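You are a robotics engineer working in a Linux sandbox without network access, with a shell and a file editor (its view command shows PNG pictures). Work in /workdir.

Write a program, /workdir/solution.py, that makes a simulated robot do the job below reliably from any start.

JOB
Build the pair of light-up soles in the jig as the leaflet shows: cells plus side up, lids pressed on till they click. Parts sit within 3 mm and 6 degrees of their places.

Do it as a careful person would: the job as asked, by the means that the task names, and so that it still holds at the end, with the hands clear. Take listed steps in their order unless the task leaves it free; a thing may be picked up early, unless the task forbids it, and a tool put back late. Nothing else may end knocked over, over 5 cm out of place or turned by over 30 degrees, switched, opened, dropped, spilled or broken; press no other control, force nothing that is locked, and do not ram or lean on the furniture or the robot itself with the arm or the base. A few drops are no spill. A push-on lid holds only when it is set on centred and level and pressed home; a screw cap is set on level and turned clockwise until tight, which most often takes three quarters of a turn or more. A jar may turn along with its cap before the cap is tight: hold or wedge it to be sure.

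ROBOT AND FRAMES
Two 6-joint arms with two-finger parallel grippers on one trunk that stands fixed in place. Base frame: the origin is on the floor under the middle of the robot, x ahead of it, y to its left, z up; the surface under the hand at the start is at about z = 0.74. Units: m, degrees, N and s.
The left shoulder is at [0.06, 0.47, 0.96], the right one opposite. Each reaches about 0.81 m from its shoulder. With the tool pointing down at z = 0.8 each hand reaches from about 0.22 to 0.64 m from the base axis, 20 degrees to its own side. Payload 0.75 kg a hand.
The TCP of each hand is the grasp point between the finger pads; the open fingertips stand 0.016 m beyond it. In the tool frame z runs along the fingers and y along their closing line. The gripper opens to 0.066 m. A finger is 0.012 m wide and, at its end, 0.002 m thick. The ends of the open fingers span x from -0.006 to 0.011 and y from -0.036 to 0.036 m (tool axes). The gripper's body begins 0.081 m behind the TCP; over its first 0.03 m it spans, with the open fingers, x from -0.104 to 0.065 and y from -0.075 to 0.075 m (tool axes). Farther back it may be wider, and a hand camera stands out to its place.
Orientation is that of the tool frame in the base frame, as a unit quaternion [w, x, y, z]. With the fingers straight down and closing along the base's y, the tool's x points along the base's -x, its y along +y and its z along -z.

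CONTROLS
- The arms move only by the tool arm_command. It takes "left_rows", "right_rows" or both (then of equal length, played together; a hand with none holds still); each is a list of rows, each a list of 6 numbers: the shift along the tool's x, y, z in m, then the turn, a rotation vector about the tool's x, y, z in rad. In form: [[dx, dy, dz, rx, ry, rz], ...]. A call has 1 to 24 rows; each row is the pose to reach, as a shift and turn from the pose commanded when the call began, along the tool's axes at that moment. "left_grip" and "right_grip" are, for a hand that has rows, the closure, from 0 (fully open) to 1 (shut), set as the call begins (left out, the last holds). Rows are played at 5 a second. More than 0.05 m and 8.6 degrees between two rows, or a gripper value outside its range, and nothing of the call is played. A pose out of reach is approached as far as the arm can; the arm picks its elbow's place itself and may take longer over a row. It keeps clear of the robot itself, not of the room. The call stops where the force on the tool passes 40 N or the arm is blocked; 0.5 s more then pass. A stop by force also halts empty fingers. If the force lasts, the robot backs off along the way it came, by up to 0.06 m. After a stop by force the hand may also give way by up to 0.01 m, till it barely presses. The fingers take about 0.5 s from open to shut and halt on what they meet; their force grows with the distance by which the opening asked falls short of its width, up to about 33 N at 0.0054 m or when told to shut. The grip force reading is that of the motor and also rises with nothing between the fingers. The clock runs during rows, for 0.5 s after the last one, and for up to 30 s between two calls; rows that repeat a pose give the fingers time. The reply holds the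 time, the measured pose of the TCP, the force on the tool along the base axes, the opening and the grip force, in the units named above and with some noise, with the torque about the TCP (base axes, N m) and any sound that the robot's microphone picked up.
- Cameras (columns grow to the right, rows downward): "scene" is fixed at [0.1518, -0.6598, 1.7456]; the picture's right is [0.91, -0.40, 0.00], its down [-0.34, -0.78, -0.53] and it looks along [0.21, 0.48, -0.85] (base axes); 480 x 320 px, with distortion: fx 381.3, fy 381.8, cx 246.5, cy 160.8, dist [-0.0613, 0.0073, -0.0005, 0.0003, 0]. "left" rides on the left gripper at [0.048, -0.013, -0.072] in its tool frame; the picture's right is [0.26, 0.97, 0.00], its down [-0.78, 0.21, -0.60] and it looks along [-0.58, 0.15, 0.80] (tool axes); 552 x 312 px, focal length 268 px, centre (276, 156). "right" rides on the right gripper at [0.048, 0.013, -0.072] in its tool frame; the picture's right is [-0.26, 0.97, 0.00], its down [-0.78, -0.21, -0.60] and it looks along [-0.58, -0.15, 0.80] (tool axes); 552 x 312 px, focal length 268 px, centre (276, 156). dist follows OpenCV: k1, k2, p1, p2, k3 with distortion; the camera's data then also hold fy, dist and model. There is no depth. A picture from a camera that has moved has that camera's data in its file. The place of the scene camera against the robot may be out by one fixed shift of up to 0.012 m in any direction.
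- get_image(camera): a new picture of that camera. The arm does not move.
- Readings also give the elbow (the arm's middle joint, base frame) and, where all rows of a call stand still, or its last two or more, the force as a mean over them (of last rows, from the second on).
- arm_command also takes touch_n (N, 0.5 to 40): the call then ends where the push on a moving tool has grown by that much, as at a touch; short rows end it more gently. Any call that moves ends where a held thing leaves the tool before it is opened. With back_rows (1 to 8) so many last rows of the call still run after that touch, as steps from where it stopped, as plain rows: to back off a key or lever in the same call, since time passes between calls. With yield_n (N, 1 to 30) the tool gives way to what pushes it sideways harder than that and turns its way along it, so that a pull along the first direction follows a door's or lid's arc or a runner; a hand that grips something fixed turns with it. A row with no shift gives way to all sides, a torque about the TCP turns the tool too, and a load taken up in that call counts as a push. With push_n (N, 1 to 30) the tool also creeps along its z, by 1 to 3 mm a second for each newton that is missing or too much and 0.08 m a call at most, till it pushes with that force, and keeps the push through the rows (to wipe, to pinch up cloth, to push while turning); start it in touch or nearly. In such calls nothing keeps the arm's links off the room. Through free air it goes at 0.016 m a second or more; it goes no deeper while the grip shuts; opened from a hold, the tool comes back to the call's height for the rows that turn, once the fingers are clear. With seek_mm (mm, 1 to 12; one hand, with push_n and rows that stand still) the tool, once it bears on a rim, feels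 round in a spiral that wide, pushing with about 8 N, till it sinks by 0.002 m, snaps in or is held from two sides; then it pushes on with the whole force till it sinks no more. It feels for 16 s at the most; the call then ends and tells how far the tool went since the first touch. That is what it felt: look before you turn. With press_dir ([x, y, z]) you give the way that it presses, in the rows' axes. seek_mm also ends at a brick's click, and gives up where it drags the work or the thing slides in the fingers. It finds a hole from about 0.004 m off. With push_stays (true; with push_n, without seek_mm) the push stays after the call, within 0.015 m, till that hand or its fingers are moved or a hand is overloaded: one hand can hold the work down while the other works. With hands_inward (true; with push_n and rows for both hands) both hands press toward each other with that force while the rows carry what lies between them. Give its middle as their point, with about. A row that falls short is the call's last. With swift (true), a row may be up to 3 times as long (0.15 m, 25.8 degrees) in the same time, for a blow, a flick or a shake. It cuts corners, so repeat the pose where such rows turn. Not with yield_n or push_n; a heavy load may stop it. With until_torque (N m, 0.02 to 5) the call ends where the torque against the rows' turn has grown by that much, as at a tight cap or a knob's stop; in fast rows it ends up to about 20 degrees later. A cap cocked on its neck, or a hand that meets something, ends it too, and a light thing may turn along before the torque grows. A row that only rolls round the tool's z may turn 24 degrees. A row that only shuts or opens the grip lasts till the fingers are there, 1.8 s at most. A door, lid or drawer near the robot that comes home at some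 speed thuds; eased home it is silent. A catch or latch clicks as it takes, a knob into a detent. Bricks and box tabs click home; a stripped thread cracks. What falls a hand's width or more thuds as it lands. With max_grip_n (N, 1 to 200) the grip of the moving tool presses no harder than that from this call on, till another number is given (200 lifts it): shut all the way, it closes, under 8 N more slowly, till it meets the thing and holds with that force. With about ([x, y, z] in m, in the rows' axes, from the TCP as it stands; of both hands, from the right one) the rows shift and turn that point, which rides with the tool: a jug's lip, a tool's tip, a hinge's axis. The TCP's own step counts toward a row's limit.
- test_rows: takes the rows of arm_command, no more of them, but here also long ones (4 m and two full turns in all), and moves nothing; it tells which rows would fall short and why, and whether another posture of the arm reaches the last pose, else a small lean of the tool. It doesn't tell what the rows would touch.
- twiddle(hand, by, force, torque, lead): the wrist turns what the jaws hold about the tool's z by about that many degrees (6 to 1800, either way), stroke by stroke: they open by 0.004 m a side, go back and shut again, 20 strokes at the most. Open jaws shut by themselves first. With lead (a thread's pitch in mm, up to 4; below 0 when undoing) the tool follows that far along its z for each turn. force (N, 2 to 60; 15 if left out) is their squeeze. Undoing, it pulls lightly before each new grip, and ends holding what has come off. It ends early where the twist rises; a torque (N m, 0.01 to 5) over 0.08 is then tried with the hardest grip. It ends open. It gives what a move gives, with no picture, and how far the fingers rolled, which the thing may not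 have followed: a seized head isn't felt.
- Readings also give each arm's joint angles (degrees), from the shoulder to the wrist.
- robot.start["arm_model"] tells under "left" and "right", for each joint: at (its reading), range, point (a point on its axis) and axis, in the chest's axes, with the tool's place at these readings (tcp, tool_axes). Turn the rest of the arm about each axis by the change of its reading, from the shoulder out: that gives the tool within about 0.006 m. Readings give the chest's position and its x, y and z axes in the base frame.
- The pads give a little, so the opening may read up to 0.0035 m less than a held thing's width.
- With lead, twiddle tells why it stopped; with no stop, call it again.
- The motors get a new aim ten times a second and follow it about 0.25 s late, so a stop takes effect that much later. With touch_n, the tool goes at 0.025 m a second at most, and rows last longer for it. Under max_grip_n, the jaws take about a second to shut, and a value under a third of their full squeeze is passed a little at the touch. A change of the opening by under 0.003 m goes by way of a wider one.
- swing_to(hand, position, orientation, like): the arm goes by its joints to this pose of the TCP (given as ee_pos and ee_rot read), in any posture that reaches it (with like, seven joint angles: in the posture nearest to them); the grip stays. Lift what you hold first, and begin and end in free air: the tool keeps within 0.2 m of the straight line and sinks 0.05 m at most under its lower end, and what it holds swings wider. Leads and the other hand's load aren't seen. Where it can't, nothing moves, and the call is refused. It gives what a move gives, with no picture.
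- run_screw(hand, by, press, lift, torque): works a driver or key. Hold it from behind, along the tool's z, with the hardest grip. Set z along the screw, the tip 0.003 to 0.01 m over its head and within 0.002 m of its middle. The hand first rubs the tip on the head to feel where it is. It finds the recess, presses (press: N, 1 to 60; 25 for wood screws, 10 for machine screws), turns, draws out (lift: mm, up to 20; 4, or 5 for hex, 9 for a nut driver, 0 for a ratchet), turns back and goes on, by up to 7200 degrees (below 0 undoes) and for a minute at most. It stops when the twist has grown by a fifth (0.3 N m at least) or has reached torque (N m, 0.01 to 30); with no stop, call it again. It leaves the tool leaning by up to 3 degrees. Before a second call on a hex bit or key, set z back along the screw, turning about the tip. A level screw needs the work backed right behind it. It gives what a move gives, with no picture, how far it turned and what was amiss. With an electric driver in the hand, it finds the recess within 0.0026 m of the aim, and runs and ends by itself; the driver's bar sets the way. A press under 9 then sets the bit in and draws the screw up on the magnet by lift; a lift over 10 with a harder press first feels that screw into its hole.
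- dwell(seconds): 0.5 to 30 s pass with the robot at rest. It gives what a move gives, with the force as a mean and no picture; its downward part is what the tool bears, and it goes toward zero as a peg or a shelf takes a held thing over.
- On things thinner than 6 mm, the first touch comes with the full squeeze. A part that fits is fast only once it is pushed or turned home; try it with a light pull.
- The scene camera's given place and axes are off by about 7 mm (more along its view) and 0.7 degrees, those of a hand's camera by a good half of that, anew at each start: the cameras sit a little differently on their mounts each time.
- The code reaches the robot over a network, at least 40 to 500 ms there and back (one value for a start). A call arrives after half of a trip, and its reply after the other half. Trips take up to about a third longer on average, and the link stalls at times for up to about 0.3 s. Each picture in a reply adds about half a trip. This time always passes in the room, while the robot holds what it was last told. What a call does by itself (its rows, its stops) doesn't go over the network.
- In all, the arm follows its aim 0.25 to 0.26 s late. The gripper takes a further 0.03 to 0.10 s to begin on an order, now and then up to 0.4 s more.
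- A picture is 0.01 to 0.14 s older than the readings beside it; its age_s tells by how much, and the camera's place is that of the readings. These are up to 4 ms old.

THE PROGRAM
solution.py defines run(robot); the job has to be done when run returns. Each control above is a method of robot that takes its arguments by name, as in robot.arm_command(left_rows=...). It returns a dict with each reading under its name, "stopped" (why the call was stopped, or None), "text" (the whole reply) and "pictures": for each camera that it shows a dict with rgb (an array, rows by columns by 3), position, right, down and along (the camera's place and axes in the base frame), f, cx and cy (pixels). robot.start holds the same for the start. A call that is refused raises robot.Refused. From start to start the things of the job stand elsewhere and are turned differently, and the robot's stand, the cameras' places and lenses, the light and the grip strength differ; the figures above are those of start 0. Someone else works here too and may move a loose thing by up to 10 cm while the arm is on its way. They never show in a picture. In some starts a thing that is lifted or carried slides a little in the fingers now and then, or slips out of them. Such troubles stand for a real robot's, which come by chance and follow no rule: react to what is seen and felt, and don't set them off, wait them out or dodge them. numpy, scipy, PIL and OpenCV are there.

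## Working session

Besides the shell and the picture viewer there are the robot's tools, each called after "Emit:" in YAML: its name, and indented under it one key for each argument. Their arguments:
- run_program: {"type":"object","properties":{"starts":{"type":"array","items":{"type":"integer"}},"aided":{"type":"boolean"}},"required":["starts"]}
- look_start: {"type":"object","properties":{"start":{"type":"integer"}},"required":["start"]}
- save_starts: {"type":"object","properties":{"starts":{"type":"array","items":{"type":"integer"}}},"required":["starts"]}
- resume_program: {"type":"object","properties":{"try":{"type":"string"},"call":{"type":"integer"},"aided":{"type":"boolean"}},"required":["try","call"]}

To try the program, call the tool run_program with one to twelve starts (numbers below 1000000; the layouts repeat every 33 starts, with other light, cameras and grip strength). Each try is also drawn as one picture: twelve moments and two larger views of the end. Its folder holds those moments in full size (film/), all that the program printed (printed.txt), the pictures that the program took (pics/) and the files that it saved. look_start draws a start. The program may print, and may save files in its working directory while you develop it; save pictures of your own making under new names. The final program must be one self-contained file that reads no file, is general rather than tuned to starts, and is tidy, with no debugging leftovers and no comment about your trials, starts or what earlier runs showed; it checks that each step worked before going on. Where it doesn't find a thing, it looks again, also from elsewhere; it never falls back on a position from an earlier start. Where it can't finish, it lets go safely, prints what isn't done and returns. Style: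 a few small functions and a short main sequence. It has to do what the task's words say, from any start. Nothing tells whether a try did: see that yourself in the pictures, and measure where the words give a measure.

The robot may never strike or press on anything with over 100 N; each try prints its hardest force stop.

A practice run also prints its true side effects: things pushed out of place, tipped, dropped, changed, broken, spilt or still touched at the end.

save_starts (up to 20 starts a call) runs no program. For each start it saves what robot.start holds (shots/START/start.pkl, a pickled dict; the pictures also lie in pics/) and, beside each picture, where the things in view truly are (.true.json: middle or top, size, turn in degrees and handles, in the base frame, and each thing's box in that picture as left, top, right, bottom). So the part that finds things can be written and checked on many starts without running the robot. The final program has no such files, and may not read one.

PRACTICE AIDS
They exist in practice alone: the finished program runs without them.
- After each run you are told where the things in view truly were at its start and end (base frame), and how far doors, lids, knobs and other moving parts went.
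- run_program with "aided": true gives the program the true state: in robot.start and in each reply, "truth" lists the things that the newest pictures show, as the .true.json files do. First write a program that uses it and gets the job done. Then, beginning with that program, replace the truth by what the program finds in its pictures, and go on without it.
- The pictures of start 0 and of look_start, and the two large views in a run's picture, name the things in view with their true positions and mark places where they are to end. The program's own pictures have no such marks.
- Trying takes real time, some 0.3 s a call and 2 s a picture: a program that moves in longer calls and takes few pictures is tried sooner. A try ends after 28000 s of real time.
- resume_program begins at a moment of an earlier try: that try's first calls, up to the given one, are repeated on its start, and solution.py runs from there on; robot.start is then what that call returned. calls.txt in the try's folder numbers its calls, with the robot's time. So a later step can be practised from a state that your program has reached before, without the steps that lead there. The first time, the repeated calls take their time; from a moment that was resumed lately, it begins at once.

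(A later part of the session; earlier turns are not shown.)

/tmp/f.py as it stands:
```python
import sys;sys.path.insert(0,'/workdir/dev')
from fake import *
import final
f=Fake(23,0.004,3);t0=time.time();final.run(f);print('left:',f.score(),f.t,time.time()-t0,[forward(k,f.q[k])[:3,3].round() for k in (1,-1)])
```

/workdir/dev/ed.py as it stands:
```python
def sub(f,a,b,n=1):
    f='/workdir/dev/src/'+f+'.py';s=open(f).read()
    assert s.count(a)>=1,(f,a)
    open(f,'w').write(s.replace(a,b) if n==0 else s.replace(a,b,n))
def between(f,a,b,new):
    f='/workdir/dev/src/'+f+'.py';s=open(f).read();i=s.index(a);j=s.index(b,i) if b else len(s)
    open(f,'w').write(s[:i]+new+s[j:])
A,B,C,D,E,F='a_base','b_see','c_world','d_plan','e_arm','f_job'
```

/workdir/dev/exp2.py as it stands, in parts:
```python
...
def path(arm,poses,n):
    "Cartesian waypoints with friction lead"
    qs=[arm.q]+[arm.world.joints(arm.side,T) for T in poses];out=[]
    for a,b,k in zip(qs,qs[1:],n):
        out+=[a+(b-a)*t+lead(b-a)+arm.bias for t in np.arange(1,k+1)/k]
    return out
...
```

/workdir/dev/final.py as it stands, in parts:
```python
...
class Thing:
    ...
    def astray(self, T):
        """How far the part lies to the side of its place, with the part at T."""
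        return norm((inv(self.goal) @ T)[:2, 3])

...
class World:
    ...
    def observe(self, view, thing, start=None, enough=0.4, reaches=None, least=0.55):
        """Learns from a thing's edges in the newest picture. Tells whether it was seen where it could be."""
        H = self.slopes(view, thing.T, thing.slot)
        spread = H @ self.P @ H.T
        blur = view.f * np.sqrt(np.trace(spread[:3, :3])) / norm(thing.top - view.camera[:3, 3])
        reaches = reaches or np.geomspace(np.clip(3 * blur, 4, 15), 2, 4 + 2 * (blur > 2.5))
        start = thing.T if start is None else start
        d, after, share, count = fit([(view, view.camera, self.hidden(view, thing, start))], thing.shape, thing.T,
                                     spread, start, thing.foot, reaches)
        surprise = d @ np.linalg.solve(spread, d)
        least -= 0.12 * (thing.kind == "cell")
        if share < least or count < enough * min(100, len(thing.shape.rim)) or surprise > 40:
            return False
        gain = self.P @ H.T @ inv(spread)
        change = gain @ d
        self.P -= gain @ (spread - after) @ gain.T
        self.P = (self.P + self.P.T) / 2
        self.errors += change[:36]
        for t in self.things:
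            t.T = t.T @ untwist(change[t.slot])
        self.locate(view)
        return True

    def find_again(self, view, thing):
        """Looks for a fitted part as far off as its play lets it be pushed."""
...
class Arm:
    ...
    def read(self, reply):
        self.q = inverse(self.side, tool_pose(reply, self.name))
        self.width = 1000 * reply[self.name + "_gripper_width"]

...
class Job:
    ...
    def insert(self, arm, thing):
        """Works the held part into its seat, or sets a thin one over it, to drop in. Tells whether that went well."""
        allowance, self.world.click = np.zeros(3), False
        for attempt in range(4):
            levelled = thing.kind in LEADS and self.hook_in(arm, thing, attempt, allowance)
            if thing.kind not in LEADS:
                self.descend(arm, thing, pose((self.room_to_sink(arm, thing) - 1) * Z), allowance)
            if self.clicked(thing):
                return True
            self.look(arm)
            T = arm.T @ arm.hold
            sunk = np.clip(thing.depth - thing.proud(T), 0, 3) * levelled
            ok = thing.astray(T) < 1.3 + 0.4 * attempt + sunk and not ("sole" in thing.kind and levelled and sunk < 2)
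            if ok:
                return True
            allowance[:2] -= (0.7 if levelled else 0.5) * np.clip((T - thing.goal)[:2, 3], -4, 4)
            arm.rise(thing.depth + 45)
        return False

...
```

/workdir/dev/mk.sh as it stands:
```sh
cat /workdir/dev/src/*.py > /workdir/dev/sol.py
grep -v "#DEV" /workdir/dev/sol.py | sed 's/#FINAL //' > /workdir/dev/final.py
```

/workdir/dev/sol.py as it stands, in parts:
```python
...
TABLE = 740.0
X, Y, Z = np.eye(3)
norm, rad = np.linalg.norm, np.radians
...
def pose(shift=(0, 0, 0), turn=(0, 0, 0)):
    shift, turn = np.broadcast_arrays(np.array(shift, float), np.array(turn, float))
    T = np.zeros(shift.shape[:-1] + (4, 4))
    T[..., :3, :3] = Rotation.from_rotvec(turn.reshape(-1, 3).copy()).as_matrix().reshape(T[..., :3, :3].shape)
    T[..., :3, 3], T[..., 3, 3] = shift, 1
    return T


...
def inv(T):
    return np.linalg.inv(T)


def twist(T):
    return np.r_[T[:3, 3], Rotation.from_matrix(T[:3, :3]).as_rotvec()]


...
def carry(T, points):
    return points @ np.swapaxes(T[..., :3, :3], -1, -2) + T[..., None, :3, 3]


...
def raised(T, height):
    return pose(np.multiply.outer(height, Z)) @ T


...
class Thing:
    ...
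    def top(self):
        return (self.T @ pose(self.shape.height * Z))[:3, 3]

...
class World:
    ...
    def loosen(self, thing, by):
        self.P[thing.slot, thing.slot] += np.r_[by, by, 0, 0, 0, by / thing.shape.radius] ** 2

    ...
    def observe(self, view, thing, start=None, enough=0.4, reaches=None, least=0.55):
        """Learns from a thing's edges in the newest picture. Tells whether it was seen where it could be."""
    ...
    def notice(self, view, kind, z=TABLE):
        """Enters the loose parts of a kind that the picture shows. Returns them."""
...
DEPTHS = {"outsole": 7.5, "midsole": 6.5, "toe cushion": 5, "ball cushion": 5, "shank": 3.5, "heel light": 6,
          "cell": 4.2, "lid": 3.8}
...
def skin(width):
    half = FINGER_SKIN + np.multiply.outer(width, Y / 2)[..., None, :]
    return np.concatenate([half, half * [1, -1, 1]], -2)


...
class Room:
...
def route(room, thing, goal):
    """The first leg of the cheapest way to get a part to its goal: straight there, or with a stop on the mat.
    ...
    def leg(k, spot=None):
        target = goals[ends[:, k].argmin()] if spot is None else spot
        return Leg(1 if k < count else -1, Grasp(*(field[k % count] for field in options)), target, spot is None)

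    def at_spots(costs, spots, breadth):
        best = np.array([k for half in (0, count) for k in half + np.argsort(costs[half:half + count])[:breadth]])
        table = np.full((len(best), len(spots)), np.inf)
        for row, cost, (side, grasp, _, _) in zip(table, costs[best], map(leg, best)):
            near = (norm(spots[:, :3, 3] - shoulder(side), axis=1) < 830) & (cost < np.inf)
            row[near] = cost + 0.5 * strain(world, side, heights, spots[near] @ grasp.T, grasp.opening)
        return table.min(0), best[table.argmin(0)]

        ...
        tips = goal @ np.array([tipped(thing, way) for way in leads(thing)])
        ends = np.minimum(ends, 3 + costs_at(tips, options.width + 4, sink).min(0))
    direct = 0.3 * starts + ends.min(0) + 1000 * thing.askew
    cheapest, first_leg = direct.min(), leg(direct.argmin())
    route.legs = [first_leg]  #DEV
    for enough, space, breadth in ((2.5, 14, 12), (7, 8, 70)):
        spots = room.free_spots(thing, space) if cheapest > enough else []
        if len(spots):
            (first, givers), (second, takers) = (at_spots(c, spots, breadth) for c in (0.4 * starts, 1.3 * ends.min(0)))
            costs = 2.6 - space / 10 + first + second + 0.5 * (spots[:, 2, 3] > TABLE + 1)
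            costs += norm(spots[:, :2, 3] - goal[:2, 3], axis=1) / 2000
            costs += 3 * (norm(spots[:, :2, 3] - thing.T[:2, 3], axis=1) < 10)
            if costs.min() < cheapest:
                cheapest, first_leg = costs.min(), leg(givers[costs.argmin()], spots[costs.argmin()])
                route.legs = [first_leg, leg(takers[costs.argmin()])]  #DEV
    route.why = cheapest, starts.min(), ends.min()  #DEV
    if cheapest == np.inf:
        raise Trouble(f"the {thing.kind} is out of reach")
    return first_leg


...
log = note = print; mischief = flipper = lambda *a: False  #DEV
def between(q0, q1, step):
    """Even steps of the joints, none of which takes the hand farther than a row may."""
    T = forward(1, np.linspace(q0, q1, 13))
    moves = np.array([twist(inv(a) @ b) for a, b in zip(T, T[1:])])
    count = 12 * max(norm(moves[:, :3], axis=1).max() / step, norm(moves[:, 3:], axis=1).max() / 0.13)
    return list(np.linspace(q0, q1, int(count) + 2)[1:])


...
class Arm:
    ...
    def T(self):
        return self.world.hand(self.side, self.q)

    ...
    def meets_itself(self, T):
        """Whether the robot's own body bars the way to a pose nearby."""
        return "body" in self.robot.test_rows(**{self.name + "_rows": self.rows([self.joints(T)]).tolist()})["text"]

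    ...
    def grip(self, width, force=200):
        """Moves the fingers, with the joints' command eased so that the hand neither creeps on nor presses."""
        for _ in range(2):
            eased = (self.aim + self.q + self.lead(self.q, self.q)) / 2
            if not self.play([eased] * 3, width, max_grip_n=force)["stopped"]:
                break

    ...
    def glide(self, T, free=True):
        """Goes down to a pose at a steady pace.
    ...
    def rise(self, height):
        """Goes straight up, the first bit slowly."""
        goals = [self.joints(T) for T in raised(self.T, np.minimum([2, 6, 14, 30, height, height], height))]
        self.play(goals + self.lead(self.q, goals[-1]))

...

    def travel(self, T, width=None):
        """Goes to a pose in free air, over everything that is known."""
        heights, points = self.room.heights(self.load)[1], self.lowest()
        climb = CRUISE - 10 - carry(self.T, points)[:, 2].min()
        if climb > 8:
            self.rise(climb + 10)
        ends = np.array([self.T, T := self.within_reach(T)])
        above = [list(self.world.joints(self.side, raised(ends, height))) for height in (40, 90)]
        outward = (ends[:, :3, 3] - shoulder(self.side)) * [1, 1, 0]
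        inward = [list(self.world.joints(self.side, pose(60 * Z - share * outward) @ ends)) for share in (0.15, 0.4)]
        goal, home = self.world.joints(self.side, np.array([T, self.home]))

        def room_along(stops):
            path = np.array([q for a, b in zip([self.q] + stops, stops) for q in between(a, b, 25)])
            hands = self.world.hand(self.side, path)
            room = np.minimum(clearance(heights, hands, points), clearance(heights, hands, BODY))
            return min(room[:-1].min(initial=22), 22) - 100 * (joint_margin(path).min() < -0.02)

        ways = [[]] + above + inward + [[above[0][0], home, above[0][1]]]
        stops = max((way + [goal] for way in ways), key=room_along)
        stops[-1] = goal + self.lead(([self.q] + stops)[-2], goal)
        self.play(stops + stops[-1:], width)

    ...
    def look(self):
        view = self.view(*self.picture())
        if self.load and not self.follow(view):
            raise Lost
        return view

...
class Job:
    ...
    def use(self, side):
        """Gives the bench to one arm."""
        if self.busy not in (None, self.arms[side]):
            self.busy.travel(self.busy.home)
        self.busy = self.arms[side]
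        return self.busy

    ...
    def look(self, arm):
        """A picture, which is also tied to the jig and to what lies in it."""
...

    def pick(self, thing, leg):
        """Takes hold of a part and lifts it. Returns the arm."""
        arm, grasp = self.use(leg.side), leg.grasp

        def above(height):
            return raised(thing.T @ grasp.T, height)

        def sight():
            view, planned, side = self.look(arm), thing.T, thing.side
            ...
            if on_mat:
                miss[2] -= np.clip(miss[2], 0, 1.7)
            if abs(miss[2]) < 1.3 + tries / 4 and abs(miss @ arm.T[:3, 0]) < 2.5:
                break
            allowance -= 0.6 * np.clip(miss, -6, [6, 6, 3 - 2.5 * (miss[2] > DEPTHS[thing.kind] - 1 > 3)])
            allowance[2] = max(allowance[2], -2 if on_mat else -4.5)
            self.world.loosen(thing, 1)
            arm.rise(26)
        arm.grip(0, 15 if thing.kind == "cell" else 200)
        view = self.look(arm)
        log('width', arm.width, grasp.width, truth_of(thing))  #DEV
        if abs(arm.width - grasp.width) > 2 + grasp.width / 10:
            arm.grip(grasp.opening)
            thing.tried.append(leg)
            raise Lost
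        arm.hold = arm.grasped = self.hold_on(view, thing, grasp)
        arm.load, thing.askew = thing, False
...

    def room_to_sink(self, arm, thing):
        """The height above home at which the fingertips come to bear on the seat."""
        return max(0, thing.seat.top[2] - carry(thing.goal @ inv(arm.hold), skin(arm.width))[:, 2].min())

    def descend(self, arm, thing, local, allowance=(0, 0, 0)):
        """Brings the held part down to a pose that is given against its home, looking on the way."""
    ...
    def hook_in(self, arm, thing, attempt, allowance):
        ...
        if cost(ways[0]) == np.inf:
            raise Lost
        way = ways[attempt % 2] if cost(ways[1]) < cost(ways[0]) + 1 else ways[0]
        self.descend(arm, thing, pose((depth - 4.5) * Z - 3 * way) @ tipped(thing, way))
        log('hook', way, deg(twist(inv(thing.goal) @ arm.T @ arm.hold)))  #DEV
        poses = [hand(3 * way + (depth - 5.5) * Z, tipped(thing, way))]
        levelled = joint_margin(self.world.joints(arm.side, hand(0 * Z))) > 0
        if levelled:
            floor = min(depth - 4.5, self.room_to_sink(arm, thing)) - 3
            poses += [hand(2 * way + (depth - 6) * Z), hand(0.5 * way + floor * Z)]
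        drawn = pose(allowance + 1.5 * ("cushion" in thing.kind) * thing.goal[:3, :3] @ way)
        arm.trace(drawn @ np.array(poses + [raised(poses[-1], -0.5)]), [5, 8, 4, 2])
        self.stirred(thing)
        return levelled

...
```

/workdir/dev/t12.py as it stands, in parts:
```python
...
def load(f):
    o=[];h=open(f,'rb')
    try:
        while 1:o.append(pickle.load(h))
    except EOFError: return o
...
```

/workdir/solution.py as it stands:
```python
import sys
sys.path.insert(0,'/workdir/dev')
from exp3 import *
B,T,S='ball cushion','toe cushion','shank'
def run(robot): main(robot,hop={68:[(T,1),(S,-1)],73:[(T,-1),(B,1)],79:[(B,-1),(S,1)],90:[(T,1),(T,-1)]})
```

```bash
cd /workdir; cat > /tmp/e.py <<'E'
import sys; sys.path.insert(0,'/workdir/dev')
from ed import *
sub(F,'''            ok = thing.astray(T) < 1.3 + 0.4 * attempt + sunk and not ("sole" in thing.kind and levelled and sunk < 2)
''','''            leeway = (1.3 + 0.4 * attempt) * (1.3 if thing.kind == "cell" else 1) + sunk
            ok = thing.astray(T) < leeway and not ("sole" in thing.kind and levelled and sunk < 2)  #DEV
''')
sub(F,'''            if ok:
                return True
''','''            if thing.astray(T) < leeway and not ("sole" in thing.kind and levelled and sunk < 2):
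                return True
''')
E
python3 /tmp/e.py; sh dev/mk.sh; python3 - <<'E'
import ast,re,collections
s=open('/workdir/dev/final.py').read();t=ast.parse(s)
loads=collections.Counter([n.id for n in ast.walk(t) if isinstance(n,ast.Name) and isinstance(n.ctx,ast.Load)]+[n.attr for n in ast.walk(t) if isinstance(n,ast.Attribute) and isinstance(n.ctx,ast.Load)])
print('unused defs',[n.name for n in ast.walk(t) if isinstance(n,(ast.FunctionDef,ast.ClassDef)) and not loads[n.name]])
print('unused names',{n.id for n in ast.walk(t) if isinstance(n,ast.Name) and isinstance(n.ctx,ast.Store) and not loads[n.id]})
print('unused attrs',{n.attr for n in ast.walk(t) if isinstance(n,ast.Attribute) and isinstance(n.ctx,ast.Store) and not loads[n.attr]})
for f in ast.walk(t):
    if isinstance(f,ast.FunctionDef):
        L={n.id for n in ast.walk(f) if isinstance(n,ast.Name) and isinstance(n.ctx,ast.Load)}
        u=[n.id for n in ast.walk(f) if isinstance(n,ast.Name) and isinstance(n.ctx,ast.Store) and n.id not in L and n.id!='_']+[a.arg for a in f.args.args if a.arg not in L]
        if u: print(f.name,u)
import builtins
D={n.name for n in ast.walk(t) if isinstance(n,(ast.FunctionDef,ast.ClassDef))}|{n.id for n in ast.walk(t) if isinstance(n,ast.Name) and isinstance(n.ctx,ast.Store)}|{a.arg for a in ast.walk(t) if isinstance(a,ast.arg)}|{(a.asname or a.name) for a in ast.walk(t) if isinstance(a,ast.alias)}|set(dir(builtins))|{h.name for h in ast.walk(t) if isinstance(h,ast.ExceptHandler)}
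print('undefined',{n.id for n in ast.walk(t) if isinstance(n,ast.Name)}-D)
print('longest',sorted(((f.end_lineno-f.lineno+1,f.name) for f in ast.walk(t) if isinstance(f,ast.FunctionDef)),reverse=True)[:8])
print(max(map(len,s.split('\n'))),len(s.split('\n')))
E
grep -n "#" dev/final.py | grep -v "# ----" | cut -c1-150; tail -48 dev/final.py
```

```text
unused defs ['run', '__init__', '__init__', '__init__', '__init__', '__init__', '__init__', '__init__']
unused names {'takers', 'X', '_'}
unused attrs set()
route ['takers']
room_to_sink ['self']
undefined set()
longest [(47, 'pick'), (44, 'route'), (37, 'install'), (31, 'hook_in'), (27, 'sightings'), (26, 'settle'), (25, 'blobs'), (25, 'alignments')]
120 1749
116:# Outlines of the left sole: x to the right, y toward the toe.
181:# The joints' ranges for planning, and for commands.
185:# A finger's outline at its tip: x, distance outward from the pad's edge, z.
242:# How much the lower edge of a part's wall counts: a seat hides it and shadows blur it.
487:# An arm's errors: the joints' offsets, the tool's, and a part that holds only near one pose.
718:# Balls (x, y, z, radius) around the hand, which the robot keeps off the edge (x, z) of its own stand.
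723:# How far below a part's top the fingertips go.
726:# By how many degrees a part is tipped to go in, and the directions of the corners that may go first.
960:# A joint comes to rest this far past its command under the arm's weight, and this far short of it by friction.
1174:# These lie in shallow pockets, which a jolt may take them out of.
                thing = None
                self.search(kind, side, near)
            except Trouble:
                if thing.seat or len(self.loose(kind, side)) < 2:
                    raise
                self.world.things.remove(thing)
                thing = None
        else:
            raise Trouble(f"the {kind} won't go in")
        if kind == "cell" and not self.plus_up(thing):
            raise Trouble("the cell shows no plus")

    def clear(self):
        """Puts down what a hand still holds and takes the hands away from the work."""
        for arm in sorted(self.arms.values(), key=lambda arm: arm is not self.busy):
            with suppress(Trouble, ValueError, self.robot.Refused):
                if arm.load:
                    self.unload(arm)
                arm.travel(arm.home, OPEN)


    def withdraw(self):
        """Takes the hands back to where they began, high over the bench."""
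        self.clear()
        for arm in reversed(self.outer_first):
            with suppress(self.robot.Refused):
                arm.travel(self.world.hand(arm.side, arm.first))

    def attempt(self, name, step, *args):
        """Does one step. If it can't be finished, lets go and notes why."""
        self.undone.pop(name, None)
        try:
            step(*args)
        except (Trouble, Lost, ValueError, self.robot.Refused) as trouble:
            self.undone[name] = str(trouble) or "the part was lost from sight"
            self.clear()


def run(robot):
    job = Job(robot)
    job.attempt("the whole job", job.survey)
    if not job.undone:
        for kind in ORDER + SHALLOW:
            job.attempt(f"the left {kind}", job.install, kind, 1)
            job.attempt(f"the right {kind}", job.install, kind, -1)
    job.withdraw()
    for name, reason in job.undone.items():
        print(f"Not done: {name} ({reason}).")
```

```bash
cd /workdir; cat > /tmp/e.py <<'E'
import sys; sys.path.insert(0,'/workdir/dev')
from ed import *
sub(A,'X, Y, Z = np.eye(3)','Y, Z = np.eye(3)[1:]')
sub(D,'''            (first, givers), (second, takers) = (at_spots(c, spots, breadth) for c in (0.4 * starts, 1.3 * ends.min(0)))
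''','''            first, givers = at_spots(0.4 * starts, spots, breadth)
            second, _ = at_spots(1.3 * ends.min(0), spots, breadth)
''')
sub(D,'''                route.legs = [first_leg, leg(takers[costs.argmin()])]  #DEV
''','')
sub(F,'''OPEN)


    def withdraw''','''OPEN)

    def withdraw''')
sub(F,'''    def room_to_sink(self, arm, thing):
        """The height above home at which the fingertips come to bear on the seat."""
        return max(0, thing.seat.top[2] - carry(thing.goal @ inv(arm.hold), skin(arm.width))[:, 2].min())

''','')
sub(F,'self.room_to_sink(arm, thing)','arm.room_to_sink()',0)
sub(E,'''    def travel(self, T, width=None):''','''    def room_to_sink(self):
        """The load's height above home when the fingertips come to bear on its seat."""
        return max(0, self.load.seat.top[2] - carry(self.load.goal @ inv(self.hold), skin(self.width))[:, 2].min())

    def travel(self, T, width=None):''')
between(F,'    def pick(self, thing, leg):','        arm.grip(0, 15 if','''    def sight(self, arm, thing):
        """Looks whether a part still lies where the hand is making for."""
        view, planned, side = self.look(arm), thing.T, thing.side
        if "cushion" in thing.kind and not thing.askew:
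            self.world.notice(view, thing.kind)
        change = twist(inv(planned) @ thing.T)
        moved = thing.side != side or norm(change[:3]) > 15 or norm(change[3:]) > 0.3
        if moved or not self.world.observe(view, thing):
            raise Lost

    def straddle(self, arm, thing, grasp):
        """Lowers the open fingers round a part, and once more if they come to rest amiss."""
        allowance, on_mat = np.zeros(3), thing.top[2] - DEPTHS[thing.kind] < TABLE
        for tries in range(6):
            self.sight(arm, thing)
            arm.glide(pose(allowance) @ thing.T @ grasp.T, free=False)
            miss = ((arm.T - thing.T @ grasp.T) @ [3, 0, 16, 1])[:3]
            log('miss', miss @ arm.T[:3, :3], miss[2])  #DEV
            if on_mat:
                miss[2] -= np.clip(miss[2], 0, 1.7)
            if abs(miss[2]) < 1.3 + tries / 4 and abs(miss @ arm.T[:3, 0]) < 2.5:
                return
            allowance -= 0.6 * np.clip(miss, -6, [6, 6, 3 - 2.5 * (miss[2] > DEPTHS[thing.kind] - 1 > 3)])
            allowance[2] = max(allowance[2], -2 if on_mat else -4.5)
            self.world.loosen(thing, 1)
            arm.rise(26)

    def pick(self, thing, leg):
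        """Takes hold of a part and lifts it. Returns the arm."""
        arm, grasp = self.use(leg.side), leg.grasp
        thing.tried.append(leg)
        arm.travel(raised(thing.T @ grasp.T, 28) @ pose(-35 * Z), grasp.opening)
        if arm.meets_itself(raised(thing.T @ grasp.T, -6)):
            log('BARRED')  #DEV
            thing.tried.append(leg)
            raise Lost
        self.sight(arm, thing)
        arm.glide(raised(thing.T @ grasp.T, 28))
        self.straddle(arm, thing, grasp)
''')
E
python3 /tmp/e.py; sh dev/mk.sh; diff dev/final_027.py dev/final.py | grep -c '^[<>]'; grep -n "\bX\b" dev/final.py dev/sol.py | head; cd /tmp/fk && python3 /tmp/f.py 2>&1 | tail -5; cd /workdir; cp dev/final.py solution.py; grep -n "log(\|truth\|DEV" solution.py | grep -v np.log
```

```text
99
left: ([], 2) 891.2000000000512 126.49753332138062 [array([ 348.,   57., 1009.]), array([ 369., -197., 1019.])]
```

Emit:
run_program:
  starts: [133,134,136,138,139,141,142,144,145,147,148,150]
  aided: false

```text
start 133: the program ran to its end; ended at 1396 s after 833 calls; force stops 0; side effects: none; picture: runs/030_start133/film.png
truly, at the start (base frame, m): left outsole middle [0.41, 0.323, 0.747], turned -90.0 degrees; left midsole middle [0.463, -0.187, 0.749], turned -90.0 degrees; left ball cushion middle [0.511, 0.461, 0.744], turned -90.0 degrees; left toe cushion middle [0.257, -0.081, 0.744], turned -85.0 degrees; shank middle [0.372, 0.441, 0.744], turned 162.0 degrees; heel light middle [0.341, 0.502, 0.748], turned 100.0 degrees; coin cell middle [0.668, 0.472, 0.758], turned -70.0 degrees; right outsole middle [0.425, -0.049, 0.747], turned -93.0 degrees; right midsole middle [0.629, 0.57, 0.749], turned 77.0 degrees; right ball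 cushion middle [0.365, -0.311, 0.744], turned -150.0 degrees; right toe cushion middle [0.256, 0.055, 0.744], turned 157.0 degrees; shank middle [0.53, -0.297, 0.744], turned -68.0 degrees; heel light middle [0.266, -0.141, 0.748], turned 79.0 degrees; coin cell middle [0.61, -0.288, 0.758], turned -85.0 degrees; cell lid middle [0.267, 0.484, 0.745], turned -72.0 degrees; cell lid middle [0.615, -0.209, 0.745], turned -169.0 degrees
truly, at the end (base frame, m): left outsole middle [0.436, 0.177, 0.755], turned -90.0 degrees; left midsole middle [0.437, 0.177, 0.761], turned -90.0 degrees; left ball cushion middle [0.467, 0.177, 0.768], turned -90.0 degrees; left toe cushion middle [0.505, 0.177, 0.768], turned -90.0 degrees; shank middle [0.424, 0.177, 0.769], turned 90.0 degrees; heel light middle [0.378, 0.176, 0.76], turned 90.0 degrees; right outsole middle [0.435, 0.072, 0.755], turned -90.0 degrees; right midsole middle [0.436, 0.072, 0.761], turned -90.0 degrees; right ball cushion middle [0.466, 0.072, 0.768], turned -90.0 degrees; right toe cushion middle [0.504, 0.073, 0.768], turned -91.0 degrees; shank middle [0.423, 0.073, 0.769], turned 90.0 degrees; heel light middle [0.377, 0.073, 0.76], turned -90.0 degrees; coin cell middle [0.377, 0.073, 0.763], turned -17.0 degrees; cell lid middle [0.378, 0.176, 0.77], turned -22.0 degrees; cell lid middle [0.678, -0.061, 0.753], turned -99.0 degrees; cell rest middle [0.61, -0.288, 0.748], turned -85.0 degrees
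Not done: the right lid (no lid is to be found).

start 134: the program ran to its end; ended at 1362 s after 718 calls; force stops 0; side effects: none; picture: runs/030_start134/film.png
truly, at the start (base frame, m): left outsole middle [0.442, 0.12, 0.747], turned -91.0 degrees; left midsole middle [0.398, -0.587, 0.749], turned -82.0 degrees; left ball cushion middle [0.249, -0.003, 0.744], turned 1.0 degrees; left toe cushion middle [0.598, -0.256, 0.744], turned 119.0 degrees; shank middle [0.376, 0.393, 0.744], turned 90.0 degrees; heel light middle [0.458, 0.416, 0.748], turned 57.0 degrees; coin cell middle [0.556, 0.334, 0.758], turned -103.0 degrees; right outsole middle [0.362, -0.355, 0.747], turned 178.0 degrees; right midsole middle [0.471, 0.222, 0.749], turned -88.0 degrees; right ball cushion middle [0.264, -0.169, 0.744], turned 67.0 degrees; right toe cushion middle [0.384, 0.317, 0.744], turned -176.0 degrees; shank middle [0.256, -0.293, 0.744], turned 0.0 degrees; heel light middle [0.703, -0.34, 0.748], turned -37.0 degrees; coin cell middle [0.526, -0.428, 0.758], turned -93.0 degrees; cell lid middle [0.267, 0.146, 0.745], turned 160.0 degrees; cell lid middle [0.49, -0.339, 0.745], turned 171.0 degrees
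truly, at the end (base frame, m): left outsole middle [0.435, -0.023, 0.755], turned -91.0 degrees; left midsole middle [0.436, -0.023, 0.761], turned -90.0 degrees; left ball cushion middle [0.466, -0.023, 0.768], turned -91.0 degrees; left toe cushion middle [0.504, -0.023, 0.768], turned -90.0 degrees; shank middle [0.423, -0.023, 0.769], turned -91.0 degrees; heel light middle [0.377, -0.023, 0.76], turned 89.0 degrees; right outsole middle [0.436, -0.127, 0.755], turned -90.0 degrees; right midsole middle [0.437, -0.127, 0.761], turned -90.0 degrees; right ball cushion middle [0.467, -0.127, 0.768], turned -91.0 degrees; right toe cushion middle [0.505, -0.127, 0.768], turned -91.0 degrees; shank middle [0.424, -0.126, 0.769], turned -90.0 degrees; heel light middle [0.378, -0.126, 0.76], turned 90.0 degrees; coin cell middle [0.378, -0.126, 0.763], turned -62.0 degrees; cell lid middle [0.377, -0.023, 0.77], turned -69.0 degrees; cell lid middle [0.378, -0.126, 0.77], turned 9.0 degrees; cell rest middle [0.525, -0.428, 0.748], turned -93.0 degrees

start 136: the program ran to its end; ended at 1302 s after 694 calls; force stops 0; side effects: none; picture: runs/030_start136/film.png
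truly, at the start (base frame, m): left outsole middle [0.563, 0.115, 0.747], turned -93.0 degrees; left midsole middle [0.406, -0.519, 0.749], turned -82.0 degrees; left ball cushion middle [0.306, 0.206, 0.744], turned -83.0 degrees; left toe cushion middle [0.597, -0.305, 0.744], turned -118.0 degrees; shank middle [0.28, -0.015, 0.744], turned -26.0 degrees; heel light middle [0.372, 0.277, 0.748], turned -178.0 degrees; coin cell middle [0.646, 0.316, 0.758], turned -93.0 degrees; right outsole middle [0.45, -0.359, 0.747], turned -77.0 degrees; right midsole middle [0.51, 0.261, 0.749], turned -63.0 degrees; right ball cushion middle [0.614, -0.115, 0.744], turned 9.0 degrees; right toe cushion middle [0.389, 0.093, 0.744], turned -169.0 degrees; shank middle [0.622, -0.49, 0.744], turned -15.0 degrees; heel light middle [0.289, -0.285, 0.748], turned -81.0 degrees; coin cell middle [0.563, -0.47, 0.758], turned -65.0 degrees; cell lid middle [0.317, 0.363, 0.745], turned -105.0 degrees; cell lid middle [0.661, -0.416, 0.745], turned 80.0 degrees
truly, at the end (base frame, m): left outsole middle [0.434, -0.022, 0.755], turned -90.0 degrees; left midsole middle [0.434, -0.022, 0.761], turned -90.0 degrees; left ball cushion middle [0.465, -0.022, 0.768], turned -89.0 degrees; left toe cushion middle [0.502, -0.022, 0.768], turned -90.0 degrees; shank middle [0.421, -0.022, 0.769], turned -90.0 degrees; heel light middle [0.375, -0.022, 0.76], turned -90.0 degrees; right outsole middle [0.435, -0.127, 0.755], turned -91.0 degrees; right midsole middle [0.436, -0.127, 0.761], turned -91.0 degrees; right ball cushion middle [0.467, -0.128, 0.768], turned -91.0 degrees; right toe cushion middle [0.504, -0.128, 0.768], turned -91.0 degrees; shank middle [0.423, -0.126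, 0.769], turned -91.0 degrees; heel light middle [0.377, -0.126, 0.76], turned 89.0 degrees; coin cell middle [0.378, -0.126, 0.763], turned -27.0 degrees; cell lid middle [0.375, -0.022, 0.77], turned 45.0 degrees; cell lid middle [0.377, -0.126, 0.77], turned 160.0 degrees; cell rest middle [0.563, -0.47, 0.748], turned -65.0 degrees

start 138: the program ran to its end; ended at 1774 s after 1237 calls; force stops 0; side effects: none; picture: runs/030_start138/film.png
truly, at the start (base frame, m): left outsole middle [0.448, 0.257, 0.747], turned -79.0 degrees; left midsole middle [0.438, -0.225, 0.749], turned -91.0 degrees; left ball cushion middle [0.339, 0.488, 0.744], turned 175.0 degrees; left toe cushion middle [0.304, -0.112, 0.744], turned 110.0 degrees; shank middle [0.509, 0.557, 0.744], turned -117.0 degrees; heel light middle [0.435, 0.524, 0.748], turned 74.0 degrees; coin cell middle [0.714, 0.349, 0.758], turned -95.0 degrees; right outsole middle [0.559, -0.102, 0.747], turned 96.0 degrees; right midsole middle [0.502, 0.408, 0.749], turned -119.0 degrees; right ball cushion middle [0.318, 0.094, 0.744], turned -49.0 degrees; right toe cushion middle [0.35, 0.357, 0.744], turned -170.0 degrees; shank middle [0.426, -0.334, 0.744], turned 1.0 degrees; heel light middle [0.425, -0.102, 0.748], turned -177.0 degrees; coin cell middle [0.527, -0.326, 0.758], turned -52.0 degrees; cell lid middle [0.28, 0.292, 0.745], turned 85.0 degrees; cell lid middle [0.297, -0.304, 0.745], turned 75.0 degrees
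truly, at the end (base frame, m): left outsole middle [0.485, 0.128, 0.755], turned -90.0 degrees; left midsole middle [0.486, 0.127, 0.761], turned -90.0 degrees; left ball cushion middle [0.516, 0.127, 0.768], turned -90.0 degrees; left toe cushion middle [0.553, 0.127, 0.768], turned -91.0 degrees; shank middle [0.472, 0.127, 0.769], turned 90.0 degrees; heel light middle [0.426, 0.127, 0.76], turned -90.0 degrees; right outsole middle [0.485, 0.022, 0.755], turned -91.0 degrees; right midsole middle [0.485, 0.022, 0.761], turned -91.0 degrees; right ball cushion middle [0.514, 0.022, 0.768], turned -91.0 degrees; right toe cushion middle [0.552, 0.022, 0.768], turned -91.0 degrees; heel light middle [0.425, 0.023, 0.76], turned -91.0 degrees; cell lid middle [0.426, 0.127, 0.77], turned -133.0 degrees; cell lid middle [0.425, 0.023, 0.77], turned -75.0 degrees; cell rest middle [0.714, 0.349, 0.748], turned -95.0 degrees

start 139: the program ran to its end; ended at 1155 s after 701 calls; force stops 0; side effects: none; picture: runs/030_start139/film.png
truly, at the start (base frame, m): left outsole middle [0.657, 0.213, 0.747], turned 39.0 degrees; left midsole middle [0.513, -0.221, 0.749], turned -99.0 degrees; left ball cushion middle [0.502, 0.452, 0.744], turned -173.0 degrees; left toe cushion middle [0.321, 0.202, 0.744], turned -83.0 degrees; shank middle [0.444, 0.232, 0.744], turned -144.0 degrees; heel light middle [0.392, 0.506, 0.748], turned 59.0 degrees; coin cell middle [0.595, 0.465, 0.758], turned -95.0 degrees; right outsole middle [0.599, -0.115, 0.747], turned -91.0 degrees; right midsole middle [0.447, 0.341, 0.749], turned -74.0 degrees; right ball cushion middle [0.329, -0.16, 0.744], turned -170.0 degrees; right toe cushion middle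 [0.694, 0.409, 0.744], turned 136.0 degrees; shank middle [0.335, -0.234, 0.744], turned 47.0 degrees; heel light middle [0.555, -0.39, 0.748], turned -165.0 degrees; coin cell middle [0.554, -0.313, 0.758], turned -95.0 degrees; cell lid middle [0.615, 0.55, 0.745], turned 127.0 degrees; cell lid middle [0.694, -0.291, 0.745], turned 123.0 degrees
truly, at the end (base frame, m): left outsole middle [0.484, 0.128, 0.755], turned -90.0 degrees; left midsole middle [0.485, 0.128, 0.761], turned -89.0 degrees; left ball cushion middle [0.515, 0.128, 0.768], turned -89.0 degrees; left toe cushion middle [0.552, 0.128, 0.768], turned -90.0 degrees; shank middle [0.471, 0.127, 0.769], turned 90.0 degrees; heel light middle [0.426, 0.127, 0.76], turned -89.0 degrees; right outsole middle [0.485, 0.022, 0.755], turned -89.0 degrees; right midsole middle [0.485, 0.022, 0.761], turned -89.0 degrees; shank middle [0.473, 0.022, 0.769], turned -89.0 degrees; heel light middle [0.426, 0.021, 0.76], turned 91.0 degrees; coin cell middle [0.426, 0.021, 0.763], turned 15.0 degrees; cell lid middle [0.426, 0.127, 0.77], turned 87.0 degrees; cell lid middle [0.426, 0.021, 0.77], turned 164.0 degrees; cell rest middle [0.595, 0.465, 0.748], turned -95.0 degrees; cell rest middle [0.554, -0.313, 0.748], turned -95.0 degrees

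start 141: the program ran to its end; ended at 1191 s after 744 calls; force stops 0; side effects: none; picture: runs/030_start141/film.png
truly, at the start (base frame, m): left outsole middle [0.349, 0.237, 0.747], turned -70.0 degrees; left midsole middle [0.508, -0.3, 0.749], turned -79.0 degrees; left ball cushion middle [0.319, -0.165, 0.744], turned -24.0 degrees; left toe cushion middle [0.263, -0.074, 0.744], turned 44.0 degrees; shank middle [0.5, 0.349, 0.744], turned 141.0 degrees; heel light middle [0.359, 0.496, 0.748], turned -155.0 degrees; coin cell middle [0.511, 0.436, 0.758], turned -97.0 degrees; right outsole middle [0.529, -0.152, 0.747], turned -100.0 degrees; right midsole middle [0.708, 0.301, 0.749], turned 93.0 degrees; right ball cushion middle [0.266, 0.02, 0.744], turned 2.0 degrees; right toe cushion middle [0.543, 0.277, 0.744], turned 166.0 degrees; shank middle [0.596, -0.394, 0.744], turned -163.0 degrees; heel light middle [0.361, -0.275, 0.748], turned -108.0 degrees; coin cell middle [0.652, -0.326, 0.758], turned -81.0 degrees; cell lid middle [0.427, 0.522, 0.745], turned -13.0 degrees; cell lid middle [0.238, -0.229, 0.745], turned -53.0 degrees
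truly, at the end (base frame, m): left outsole middle [0.436, 0.078, 0.755], turned -90.0 degrees; left midsole middle [0.437, 0.078, 0.761], turned -90.0 degrees; left ball cushion middle [0.467, 0.078, 0.768], turned -91.0 degrees; shank middle [0.424, 0.078, 0.769], turned -91.0 degrees; heel light middle [0.378, 0.078, 0.76], turned -90.0 degrees; right outsole middle [0.436, -0.028, 0.755], turned -90.0 degrees; right midsole middle [0.436, -0.027, 0.761], turned -90.0 degrees; right ball cushion middle [0.467, -0.027, 0.768], turned -90.0 degrees; right toe cushion middle [0.504, -0.027, 0.768], turned -89.0 degrees; shank middle [0.423, -0.027, 0.769], turned 90.0 degrees; heel light middle [0.377, -0.026, 0.76], turned 90.0 degrees; coin cell middle [0.377, -0.026, 0.763], turned -55.0 degrees; cell lid middle [0.378, 0.078, 0.77], turned 132.0 degrees; cell lid middle [0.377, -0.026, 0.77], turned -33.0 degrees; cell rest middle [0.511, 0.436, 0.748], turned -97.0 degrees; sole leaflet middle [0.758, 0.023, 0.873], turned -92.0 degrees

start 142: the program ran to its end; ended at 2263 s after 1285 calls; force stops 0; side effects: none; picture: runs/030_start142/film.png
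truly, at the start (base frame, m): left outsole middle [0.632, 0.2, 0.747], turned -103.0 degrees; left midsole middle [0.6, -0.275, 0.749], turned -88.0 degrees; left ball cushion middle [0.427, 0.209, 0.744], turned 178.0 degrees; left toe cushion middle [0.4, -0.431, 0.744], turned -89.0 degrees; shank middle [0.375, 0.32, 0.744], turned 37.0 degrees; heel light middle [0.524, 0.402, 0.748], turned 155.0 degrees; coin cell middle [0.749, 0.304, 0.758], turned -90.0 degrees; right outsole middle [0.682, -0.107, 0.747], turned -18.0 degrees; right midsole middle [0.574, 0.319, 0.749], turned -85.0 degrees; right ball cushion middle [0.33, -0.39, 0.744], turned 80.0 degrees; right toe cushion middle [0.363, 0.024, 0.744], turned 86.0 degrees; shank middle [0.422, -0.313, 0.744], turned 89.0 degrees; coin cell middle [0.58, -0.36, 0.758], turned -106.0 degrees; cell lid middle [0.617, 0.447, 0.745], turned 166.0 degrees; cell lid middle [0.357, -0.152, 0.745], turned 113.0 degrees; cell rest middle [0.58, -0.36, 0.748], turned -106.0 degrees
truly, at the end (base frame, m): left outsole middle [0.535, 0.078, 0.755], turned -90.0 degrees; left midsole middle [0.536, 0.077, 0.761], turned -90.0 degrees; left ball cushion middle [0.567, 0.078, 0.768], turned -89.0 degrees; left toe cushion middle [0.604, 0.078, 0.768], turned -89.0 degrees; shank middle [0.523, 0.074, 0.772], turned -91.0 degrees; heel light middle [0.477, 0.077, 0.76], turned 90.0 degrees; right outsole middle [0.535, -0.028, 0.755], turned -90.0 degrees; right midsole middle [0.535, -0.027, 0.761], turned -91.0 degrees; right ball cushion middle [0.566, -0.028, 0.768], turned -91.0 degrees; right toe cushion middle [0.603, -0.028, 0.768], turned -89.0 degrees; shank middle [0.522, -0.027, 0.769], turned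 -91.0 degrees; heel light middle [0.476, -0.026, 0.76], turned 89.0 degrees; cell lid middle [0.477, 0.077, 0.77], turned 141.0 degrees; cell lid middle [0.476, -0.026, 0.77], turned -167.0 degrees; cell rest middle [0.589, -0.353, 0.748], turned -104.0 degrees

start 144: the program ran to its end; ended at 1339 s after 852 calls; force stops 0; side effects: none; picture: runs/030_start144/film.png
truly, at the start (base frame, m): left outsole middle [0.532, 0.261, 0.747], turned 92.0 degrees; left midsole middle [0.459, -0.2, 0.749], turned -92.0 degrees; left ball cushion middle [0.676, 0.271, 0.744], turned -127.0 degrees; left toe cushion middle [0.291, -0.278, 0.744], turned 59.0 degrees; shank middle [0.289, 0.178, 0.744], turned -10.0 degrees; heel light middle [0.534, 0.566, 0.748], turned -163.0 degrees; coin cell middle [0.711, 0.399, 0.758], turned -110.0 degrees; right outsole middle [0.506, -0.098, 0.747], turned -91.0 degrees; right midsole middle [0.577, 0.408, 0.749], turned -91.0 degrees; right ball cushion middle [0.293, -0.127, 0.744], turned -129.0 degrees; right toe cushion middle [0.433, 0.414, 0.744], turned 32.0 degrees; shank middle [0.3, -0.022, 0.744], turned -79.0 degrees; coin cell middle [0.575, -0.305, 0.758], turned -118.0 degrees; cell lid middle [0.399, 0.338, 0.745], turned 153.0 degrees; cell lid middle [0.671, -0.212, 0.745], turned -32.0 degrees; cell rest middle [0.575, -0.305, 0.748], turned -118.0 degrees
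truly, at the end (base frame, m): left outsole middle [0.485, 0.127, 0.755], turned -90.0 degrees; left midsole middle [0.485, 0.127, 0.761], turned -90.0 degrees; left ball cushion middle [0.515, 0.127, 0.768], turned -90.0 degrees; left toe cushion middle [0.553, 0.126, 0.768], turned -89.0 degrees; shank middle [0.471, 0.126, 0.769], turned 90.0 degrees; heel light middle [0.426, 0.126, 0.76], turned -90.0 degrees; coin cell middle [0.426, 0.126, 0.763], turned -75.0 degrees; right outsole middle [0.484, 0.022, 0.755], turned -90.0 degrees; right midsole middle [0.484, 0.022, 0.761], turned -91.0 degrees; right ball cushion middle [0.515, 0.022, 0.768], turned -90.0 degrees; right toe cushion middle [0.552, 0.022, 0.768], turned -90.0 degrees; shank middle [0.471, 0.023, 0.769], turned -91.0 degrees; heel light middle [0.425, 0.023, 0.76], turned 90.0 degrees; cell lid middle [0.426, 0.126, 0.77], turned -67.0 degrees; cell lid middle [0.425, 0.023, 0.77], turned -35.0 degrees; cell rest middle [0.575, -0.305, 0.748], turned -118.0 degrees

start 145: the program ran to its end; ended at 1262 s after 750 calls; force stops 0; side effects: none; picture: runs/030_start145/film.png
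truly, at the start (base frame, m): left outsole middle [0.565, 0.143, 0.747], turned 107.0 degrees; left midsole middle [0.477, -0.366, 0.749], turned -72.0 degrees; left ball cushion middle [0.397, 0.44, 0.744], turned 81.0 degrees; left toe cushion middle [0.306, -0.461, 0.744], turned 162.0 degrees; heel light middle [0.335, 0.183, 0.748], turned -3.0 degrees; coin cell middle [0.659, 0.343, 0.758], turned -82.0 degrees; right outsole middle [0.491, -0.219, 0.747], turned -94.0 degrees; right midsole middle [0.482, 0.281, 0.749], turned -97.0 degrees; right ball cushion middle [0.297, -0.01, 0.744], turned -40.0 degrees; right toe cushion middle [0.311, 0.327, 0.744], turned 154.0 degrees; shank middle [0.281, -0.21, 0.744], turned 44.0 degrees; heel light middle [0.55, -0.488, 0.748], turned 43.0 degrees; coin cell middle [0.625, -0.449, 0.758], turned -100.0 degrees; cell lid middle [0.683, 0.235, 0.745], turned 169.0 degrees; cell lid middle [0.629, -0.181, 0.745], turned 88.0 degrees
truly, at the end (base frame, m): left outsole middle [0.485, 0.028, 0.755], turned -90.0 degrees; left midsole middle [0.485, 0.028, 0.761], turned -90.0 degrees; left ball cushion middle [0.515, 0.028, 0.768], turned -91.0 degrees; left toe cushion middle [0.553, 0.027, 0.768], turned -91.0 degrees; shank middle [0.472, 0.028, 0.769], turned -91.0 degrees; heel light middle [0.426, 0.028, 0.76], turned 89.0 degrees; right outsole middle [0.486, -0.078, 0.755], turned -90.0 degrees; right midsole middle [0.486, -0.077, 0.761], turned -90.0 degrees; right ball cushion middle [0.517, -0.077, 0.768], turned -90.0 degrees; right toe cushion middle [0.555, -0.077, 0.768], turned -92.0 degrees; shank middle [0.473, -0.077, 0.769], turned -91.0 degrees; heel light middle [0.428, -0.077,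 0.76], turned -90.0 degrees; coin cell middle [0.428, -0.076, 0.763], turned 1.0 degrees; cell lid middle [0.426, 0.028, 0.77], turned 96.0 degrees; cell lid middle [0.428, -0.077, 0.77], turned 120.0 degrees

start 147: the program ran to its end; ended at 1188 s after 692 calls; force stops 0; side effects: none; picture: runs/030_start147/film.png
truly, at the start (base frame, m): left outsole middle [0.491, 0.109, 0.747], turned -88.0 degrees; left midsole middle [0.596, -0.445, 0.749], turned -152.0 degrees; left toe cushion middle [0.602, -0.117, 0.744], turned 90.0 degrees; shank middle [0.27, -0.174, 0.744], turned 66.0 degrees; heel light middle [0.681, 0.257, 0.748], turned 48.0 degrees; coin cell middle [0.441, 0.357, 0.758], turned -81.0 degrees; right outsole middle [0.46, -0.264, 0.747], turned -86.0 degrees; right midsole middle [0.461, 0.219, 0.749], turned -98.0 degrees; right ball cushion middle [0.27, -0.23, 0.744], turned 17.0 degrees; shank middle [0.346, -0.53, 0.744], turned -164.0 degrees; heel light middle [0.245, -0.308, 0.748], turned -1.0 degrees; coin cell middle [0.4, -0.395, 0.758], turned -82.0 degrees; cell lid middle [0.268, 0.26, 0.745], turned -54.0 degrees; cell lid middle [0.423, -0.509, 0.745], turned 115.0 degrees; cell rest middle [0.4, -0.395, 0.748], turned -82.0 degrees; cell rest middle [0.441, 0.357, 0.748], turned -81.0 degrees
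truly, at the end (base frame, m): left outsole middle [0.435, -0.023, 0.755], turned -90.0 degrees; left midsole middle [0.435, -0.023, 0.761], turned -90.0 degrees; left ball cushion middle [0.466, -0.023, 0.768], turned -90.0 degrees; left toe cushion middle [0.503, -0.023, 0.768], turned -90.0 degrees; shank middle [0.422, -0.024, 0.769], turned -90.0 degrees; heel light middle [0.376, -0.024, 0.76], turned 90.0 degrees; right outsole middle [0.435, -0.127, 0.755], turned -91.0 degrees; right midsole middle [0.435, -0.127, 0.761], turned -91.0 degrees; right ball cushion middle [0.466, -0.127, 0.768], turned -91.0 degrees; shank middle [0.422, -0.126, 0.769], turned 88.0 degrees; heel light middle [0.377, -0.125, 0.76], turned -91.0 degrees; coin cell middle [0.376, -0.125, 0.763], turned -169.0 degrees; cell lid middle [0.376, -0.024, 0.77], turned 161.0 degrees; cell lid middle [0.377, -0.125, 0.77], turned -34.0 degrees; cell rest middle [0.4, -0.395, 0.748], turned -82.0 degrees; cell rest middle [0.44, 0.355, 0.748], turned -81.0 degrees

start 148: the program ran to its end; ended at 1229 s after 738 calls; force stops 0; side effects: none; picture: runs/030_start148/film.png
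truly, at the start (base frame, m): left outsole middle [0.502, 0.213, 0.747], turned -96.0 degrees; left midsole middle [0.536, -0.362, 0.749], turned -93.0 degrees; left ball cushion middle [0.338, 0.459, 0.744], turned 129.0 degrees; left toe cushion middle [0.301, -0.314, 0.744], turned 98.0 degrees; shank middle [0.38, 0.375, 0.744], turned -12.0 degrees; heel light middle [0.662, 0.12, 0.748], turned 37.0 degrees; coin cell middle [0.526, 0.381, 0.758], turned -101.0 degrees; right outsole middle [0.507, -0.221, 0.747], turned -93.0 degrees; right midsole middle [0.32, 0.215, 0.749], turned -19.0 degrees; right ball cushion middle [0.371, -0.399, 0.744], turned -6.0 degrees; right toe cushion middle [0.295, 0.007, 0.744], turned 2.0 degrees; heel light middle [0.698, -0.298, 0.748], turned -92.0 degrees; coin cell middle [0.466, -0.472, 0.758], turned -55.0 degrees; cell lid middle [0.43, 0.421, 0.745], turned 165.0 degrees; cell lid middle [0.406, -0.326, 0.745], turned 124.0 degrees; cell rest middle [0.466, -0.472, 0.748], turned -55.0 degrees
truly, at the end (base frame, m): left outsole middle [0.485, 0.028, 0.755], turned -90.0 degrees; left midsole middle [0.484, 0.028, 0.761], turned -90.0 degrees; left ball cushion middle [0.514, 0.028, 0.768], turned -90.0 degrees; left toe cushion middle [0.552, 0.028, 0.768], turned -89.0 degrees; shank middle [0.471, 0.027, 0.769], turned 90.0 degrees; heel light middle [0.425, 0.027, 0.76], turned 91.0 degrees; right outsole middle [0.486, -0.078, 0.755], turned -90.0 degrees; right midsole middle [0.487, -0.078, 0.761], turned -90.0 degrees; right ball cushion middle [0.518, -0.078, 0.768], turned -90.0 degrees; shank middle [0.473, -0.077, 0.769], turned 90.0 degrees; heel light middle [0.428, -0.077, 0.76], turned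 -90.0 degrees; coin cell middle [0.428, -0.077, 0.763], turned -36.0 degrees; cell lid middle [0.425, 0.027, 0.77], turned -64.0 degrees; cell lid middle [0.428, -0.077, 0.77], turned 9.0 degrees; cell rest middle [0.465, -0.471, 0.748], turned -55.0 degrees; cell rest middle [0.526, 0.381, 0.748], turned -101.0 degrees

start 150: the program ran to its end; ended at 1236 s after 731 calls; force stops 0; side effects: none; picture: runs/030_start150/film.png
truly, at the start (base frame, m): left outsole middle [0.462, 0.205, 0.747], turned -94.0 degrees; left midsole middle [0.541, -0.28, 0.749], turned -84.0 degrees; left ball cushion middle [0.261, 0.261, 0.744], turned -31.0 degrees; left toe cushion middle [0.245, 0.03, 0.744], turned -26.0 degrees; shank middle [0.28, 0.109, 0.744], turned 19.0 degrees; heel light middle [0.529, 0.427, 0.748], turned 141.0 degrees; coin cell middle [0.618, 0.288, 0.758], turned -108.0 degrees; right outsole middle [0.465, -0.161, 0.747], turned -96.0 degrees; right midsole middle [0.451, 0.339, 0.749], turned -91.0 degrees; right ball cushion middle [0.615, -0.054, 0.744], turned -156.0 degrees; right toe cushion middle [0.305, 0.187, 0.744], turned -151.0 degrees; shank middle [0.283, -0.201, 0.744], turned 103.0 degrees; heel light middle [0.355, -0.284, 0.748], turned 168.0 degrees; coin cell middle [0.452, -0.392, 0.758], turned -122.0 degrees; cell lid middle [0.377, 0.454, 0.745], turned -76.0 degrees; cell lid middle [0.275, -0.313, 0.745], turned 96.0 degrees
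truly, at the end (base frame, m): left outsole middle [0.436, 0.077, 0.755], turned -90.0 degrees; left midsole middle [0.436, 0.077, 0.761], turned -89.0 degrees; left ball cushion middle [0.467, 0.076, 0.768], turned -89.0 degrees; left toe cushion middle [0.505, 0.077, 0.768], turned -89.0 degrees; shank middle [0.424, 0.076, 0.769], turned 91.0 degrees; heel light middle [0.378, 0.075, 0.76], turned 90.0 degrees; right outsole middle [0.435, -0.028, 0.755], turned -90.0 degrees; right midsole middle [0.435, -0.027, 0.761], turned -90.0 degrees; right ball cushion middle [0.466, -0.027, 0.768], turned -90.0 degrees; right toe cushion middle [0.503, -0.027, 0.768], turned -90.0 degrees; shank middle [0.423, -0.027, 0.769], turned 90.0 degrees; heel light middle [0.376, -0.027, 0.76], turned 90.0 degrees; cell lid middle [0.378, 0.075, 0.77], turned 31.0 degrees; cell lid middle [0.376, -0.027, 0.77], turned -94.0 degrees; cell rest middle [0.452, -0.392, 0.748], turned -122.0 degrees; cell rest middle [0.618, 0.288, 0.748], turned -108.0 degrees
```

```bash
cd /workdir; cmp solution.py dev/final.py && echo same; cp -r dev/src dev/src_030; cp dev/final.py dev/final_030.py; for d in runs/030_start*; do echo "$d [$(cat $d/printed.txt)]"; done; ls runs/030_start133/pics/*.png | tail -75 | xargs -n1 basename | tr '\n' ' '
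```

```text
same
runs/030_start133 [Not done: the right lid (no lid is to be found).]
runs/030_start134 []
runs/030_start136 []
runs/030_start138 []
runs/030_start139 []
runs/030_start141 []
runs/030_start142 []
runs/030_start144 []
runs/030_start145 []
runs/030_start147 []
runs/030_start148 []
runs/030_start150 []
665_right.png 668_right.png 670_right.png 672_right.png 675_right.png 677_right.png 679_right.png 683_right.png 685_right.png 687_right.png 691_right.png 695_right.png 697_right.png 701_right.png 706_left.png 708_left.png 711_left.png 713_left.png 715_left.png 716_left.png 719_left.png 729_right.png 731_right.png 734_right.png 737_right.png 740_right.png 742_right.png 747_right.png 749_right.png 751_right.png 753_right.png 755_right.png 758_right.png 760_right.png 762_right.png 765_right.png 771_left.png 773_left.png 775_left.png 779_right.png 781_right.png 783_right.png 787_left.png 790_left.png 792_left.png 795_right.png 798_right.png 803_left.png 807_right.png 811_right.png 813_right.png 815_right.png 817_right.png 822_left.png 825_left.png 828_left.png 832_right.png 839_right.png 843_right.png 846_right.png 848_right.png 851_right.png 854_right.png 859_right.png 861_right.png 865_right.png 868_right.png 870_right.png 872_right.png 874_right.png 877_right.png 879_right.png 882_right.png 886_right.png 888_right.png 
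```

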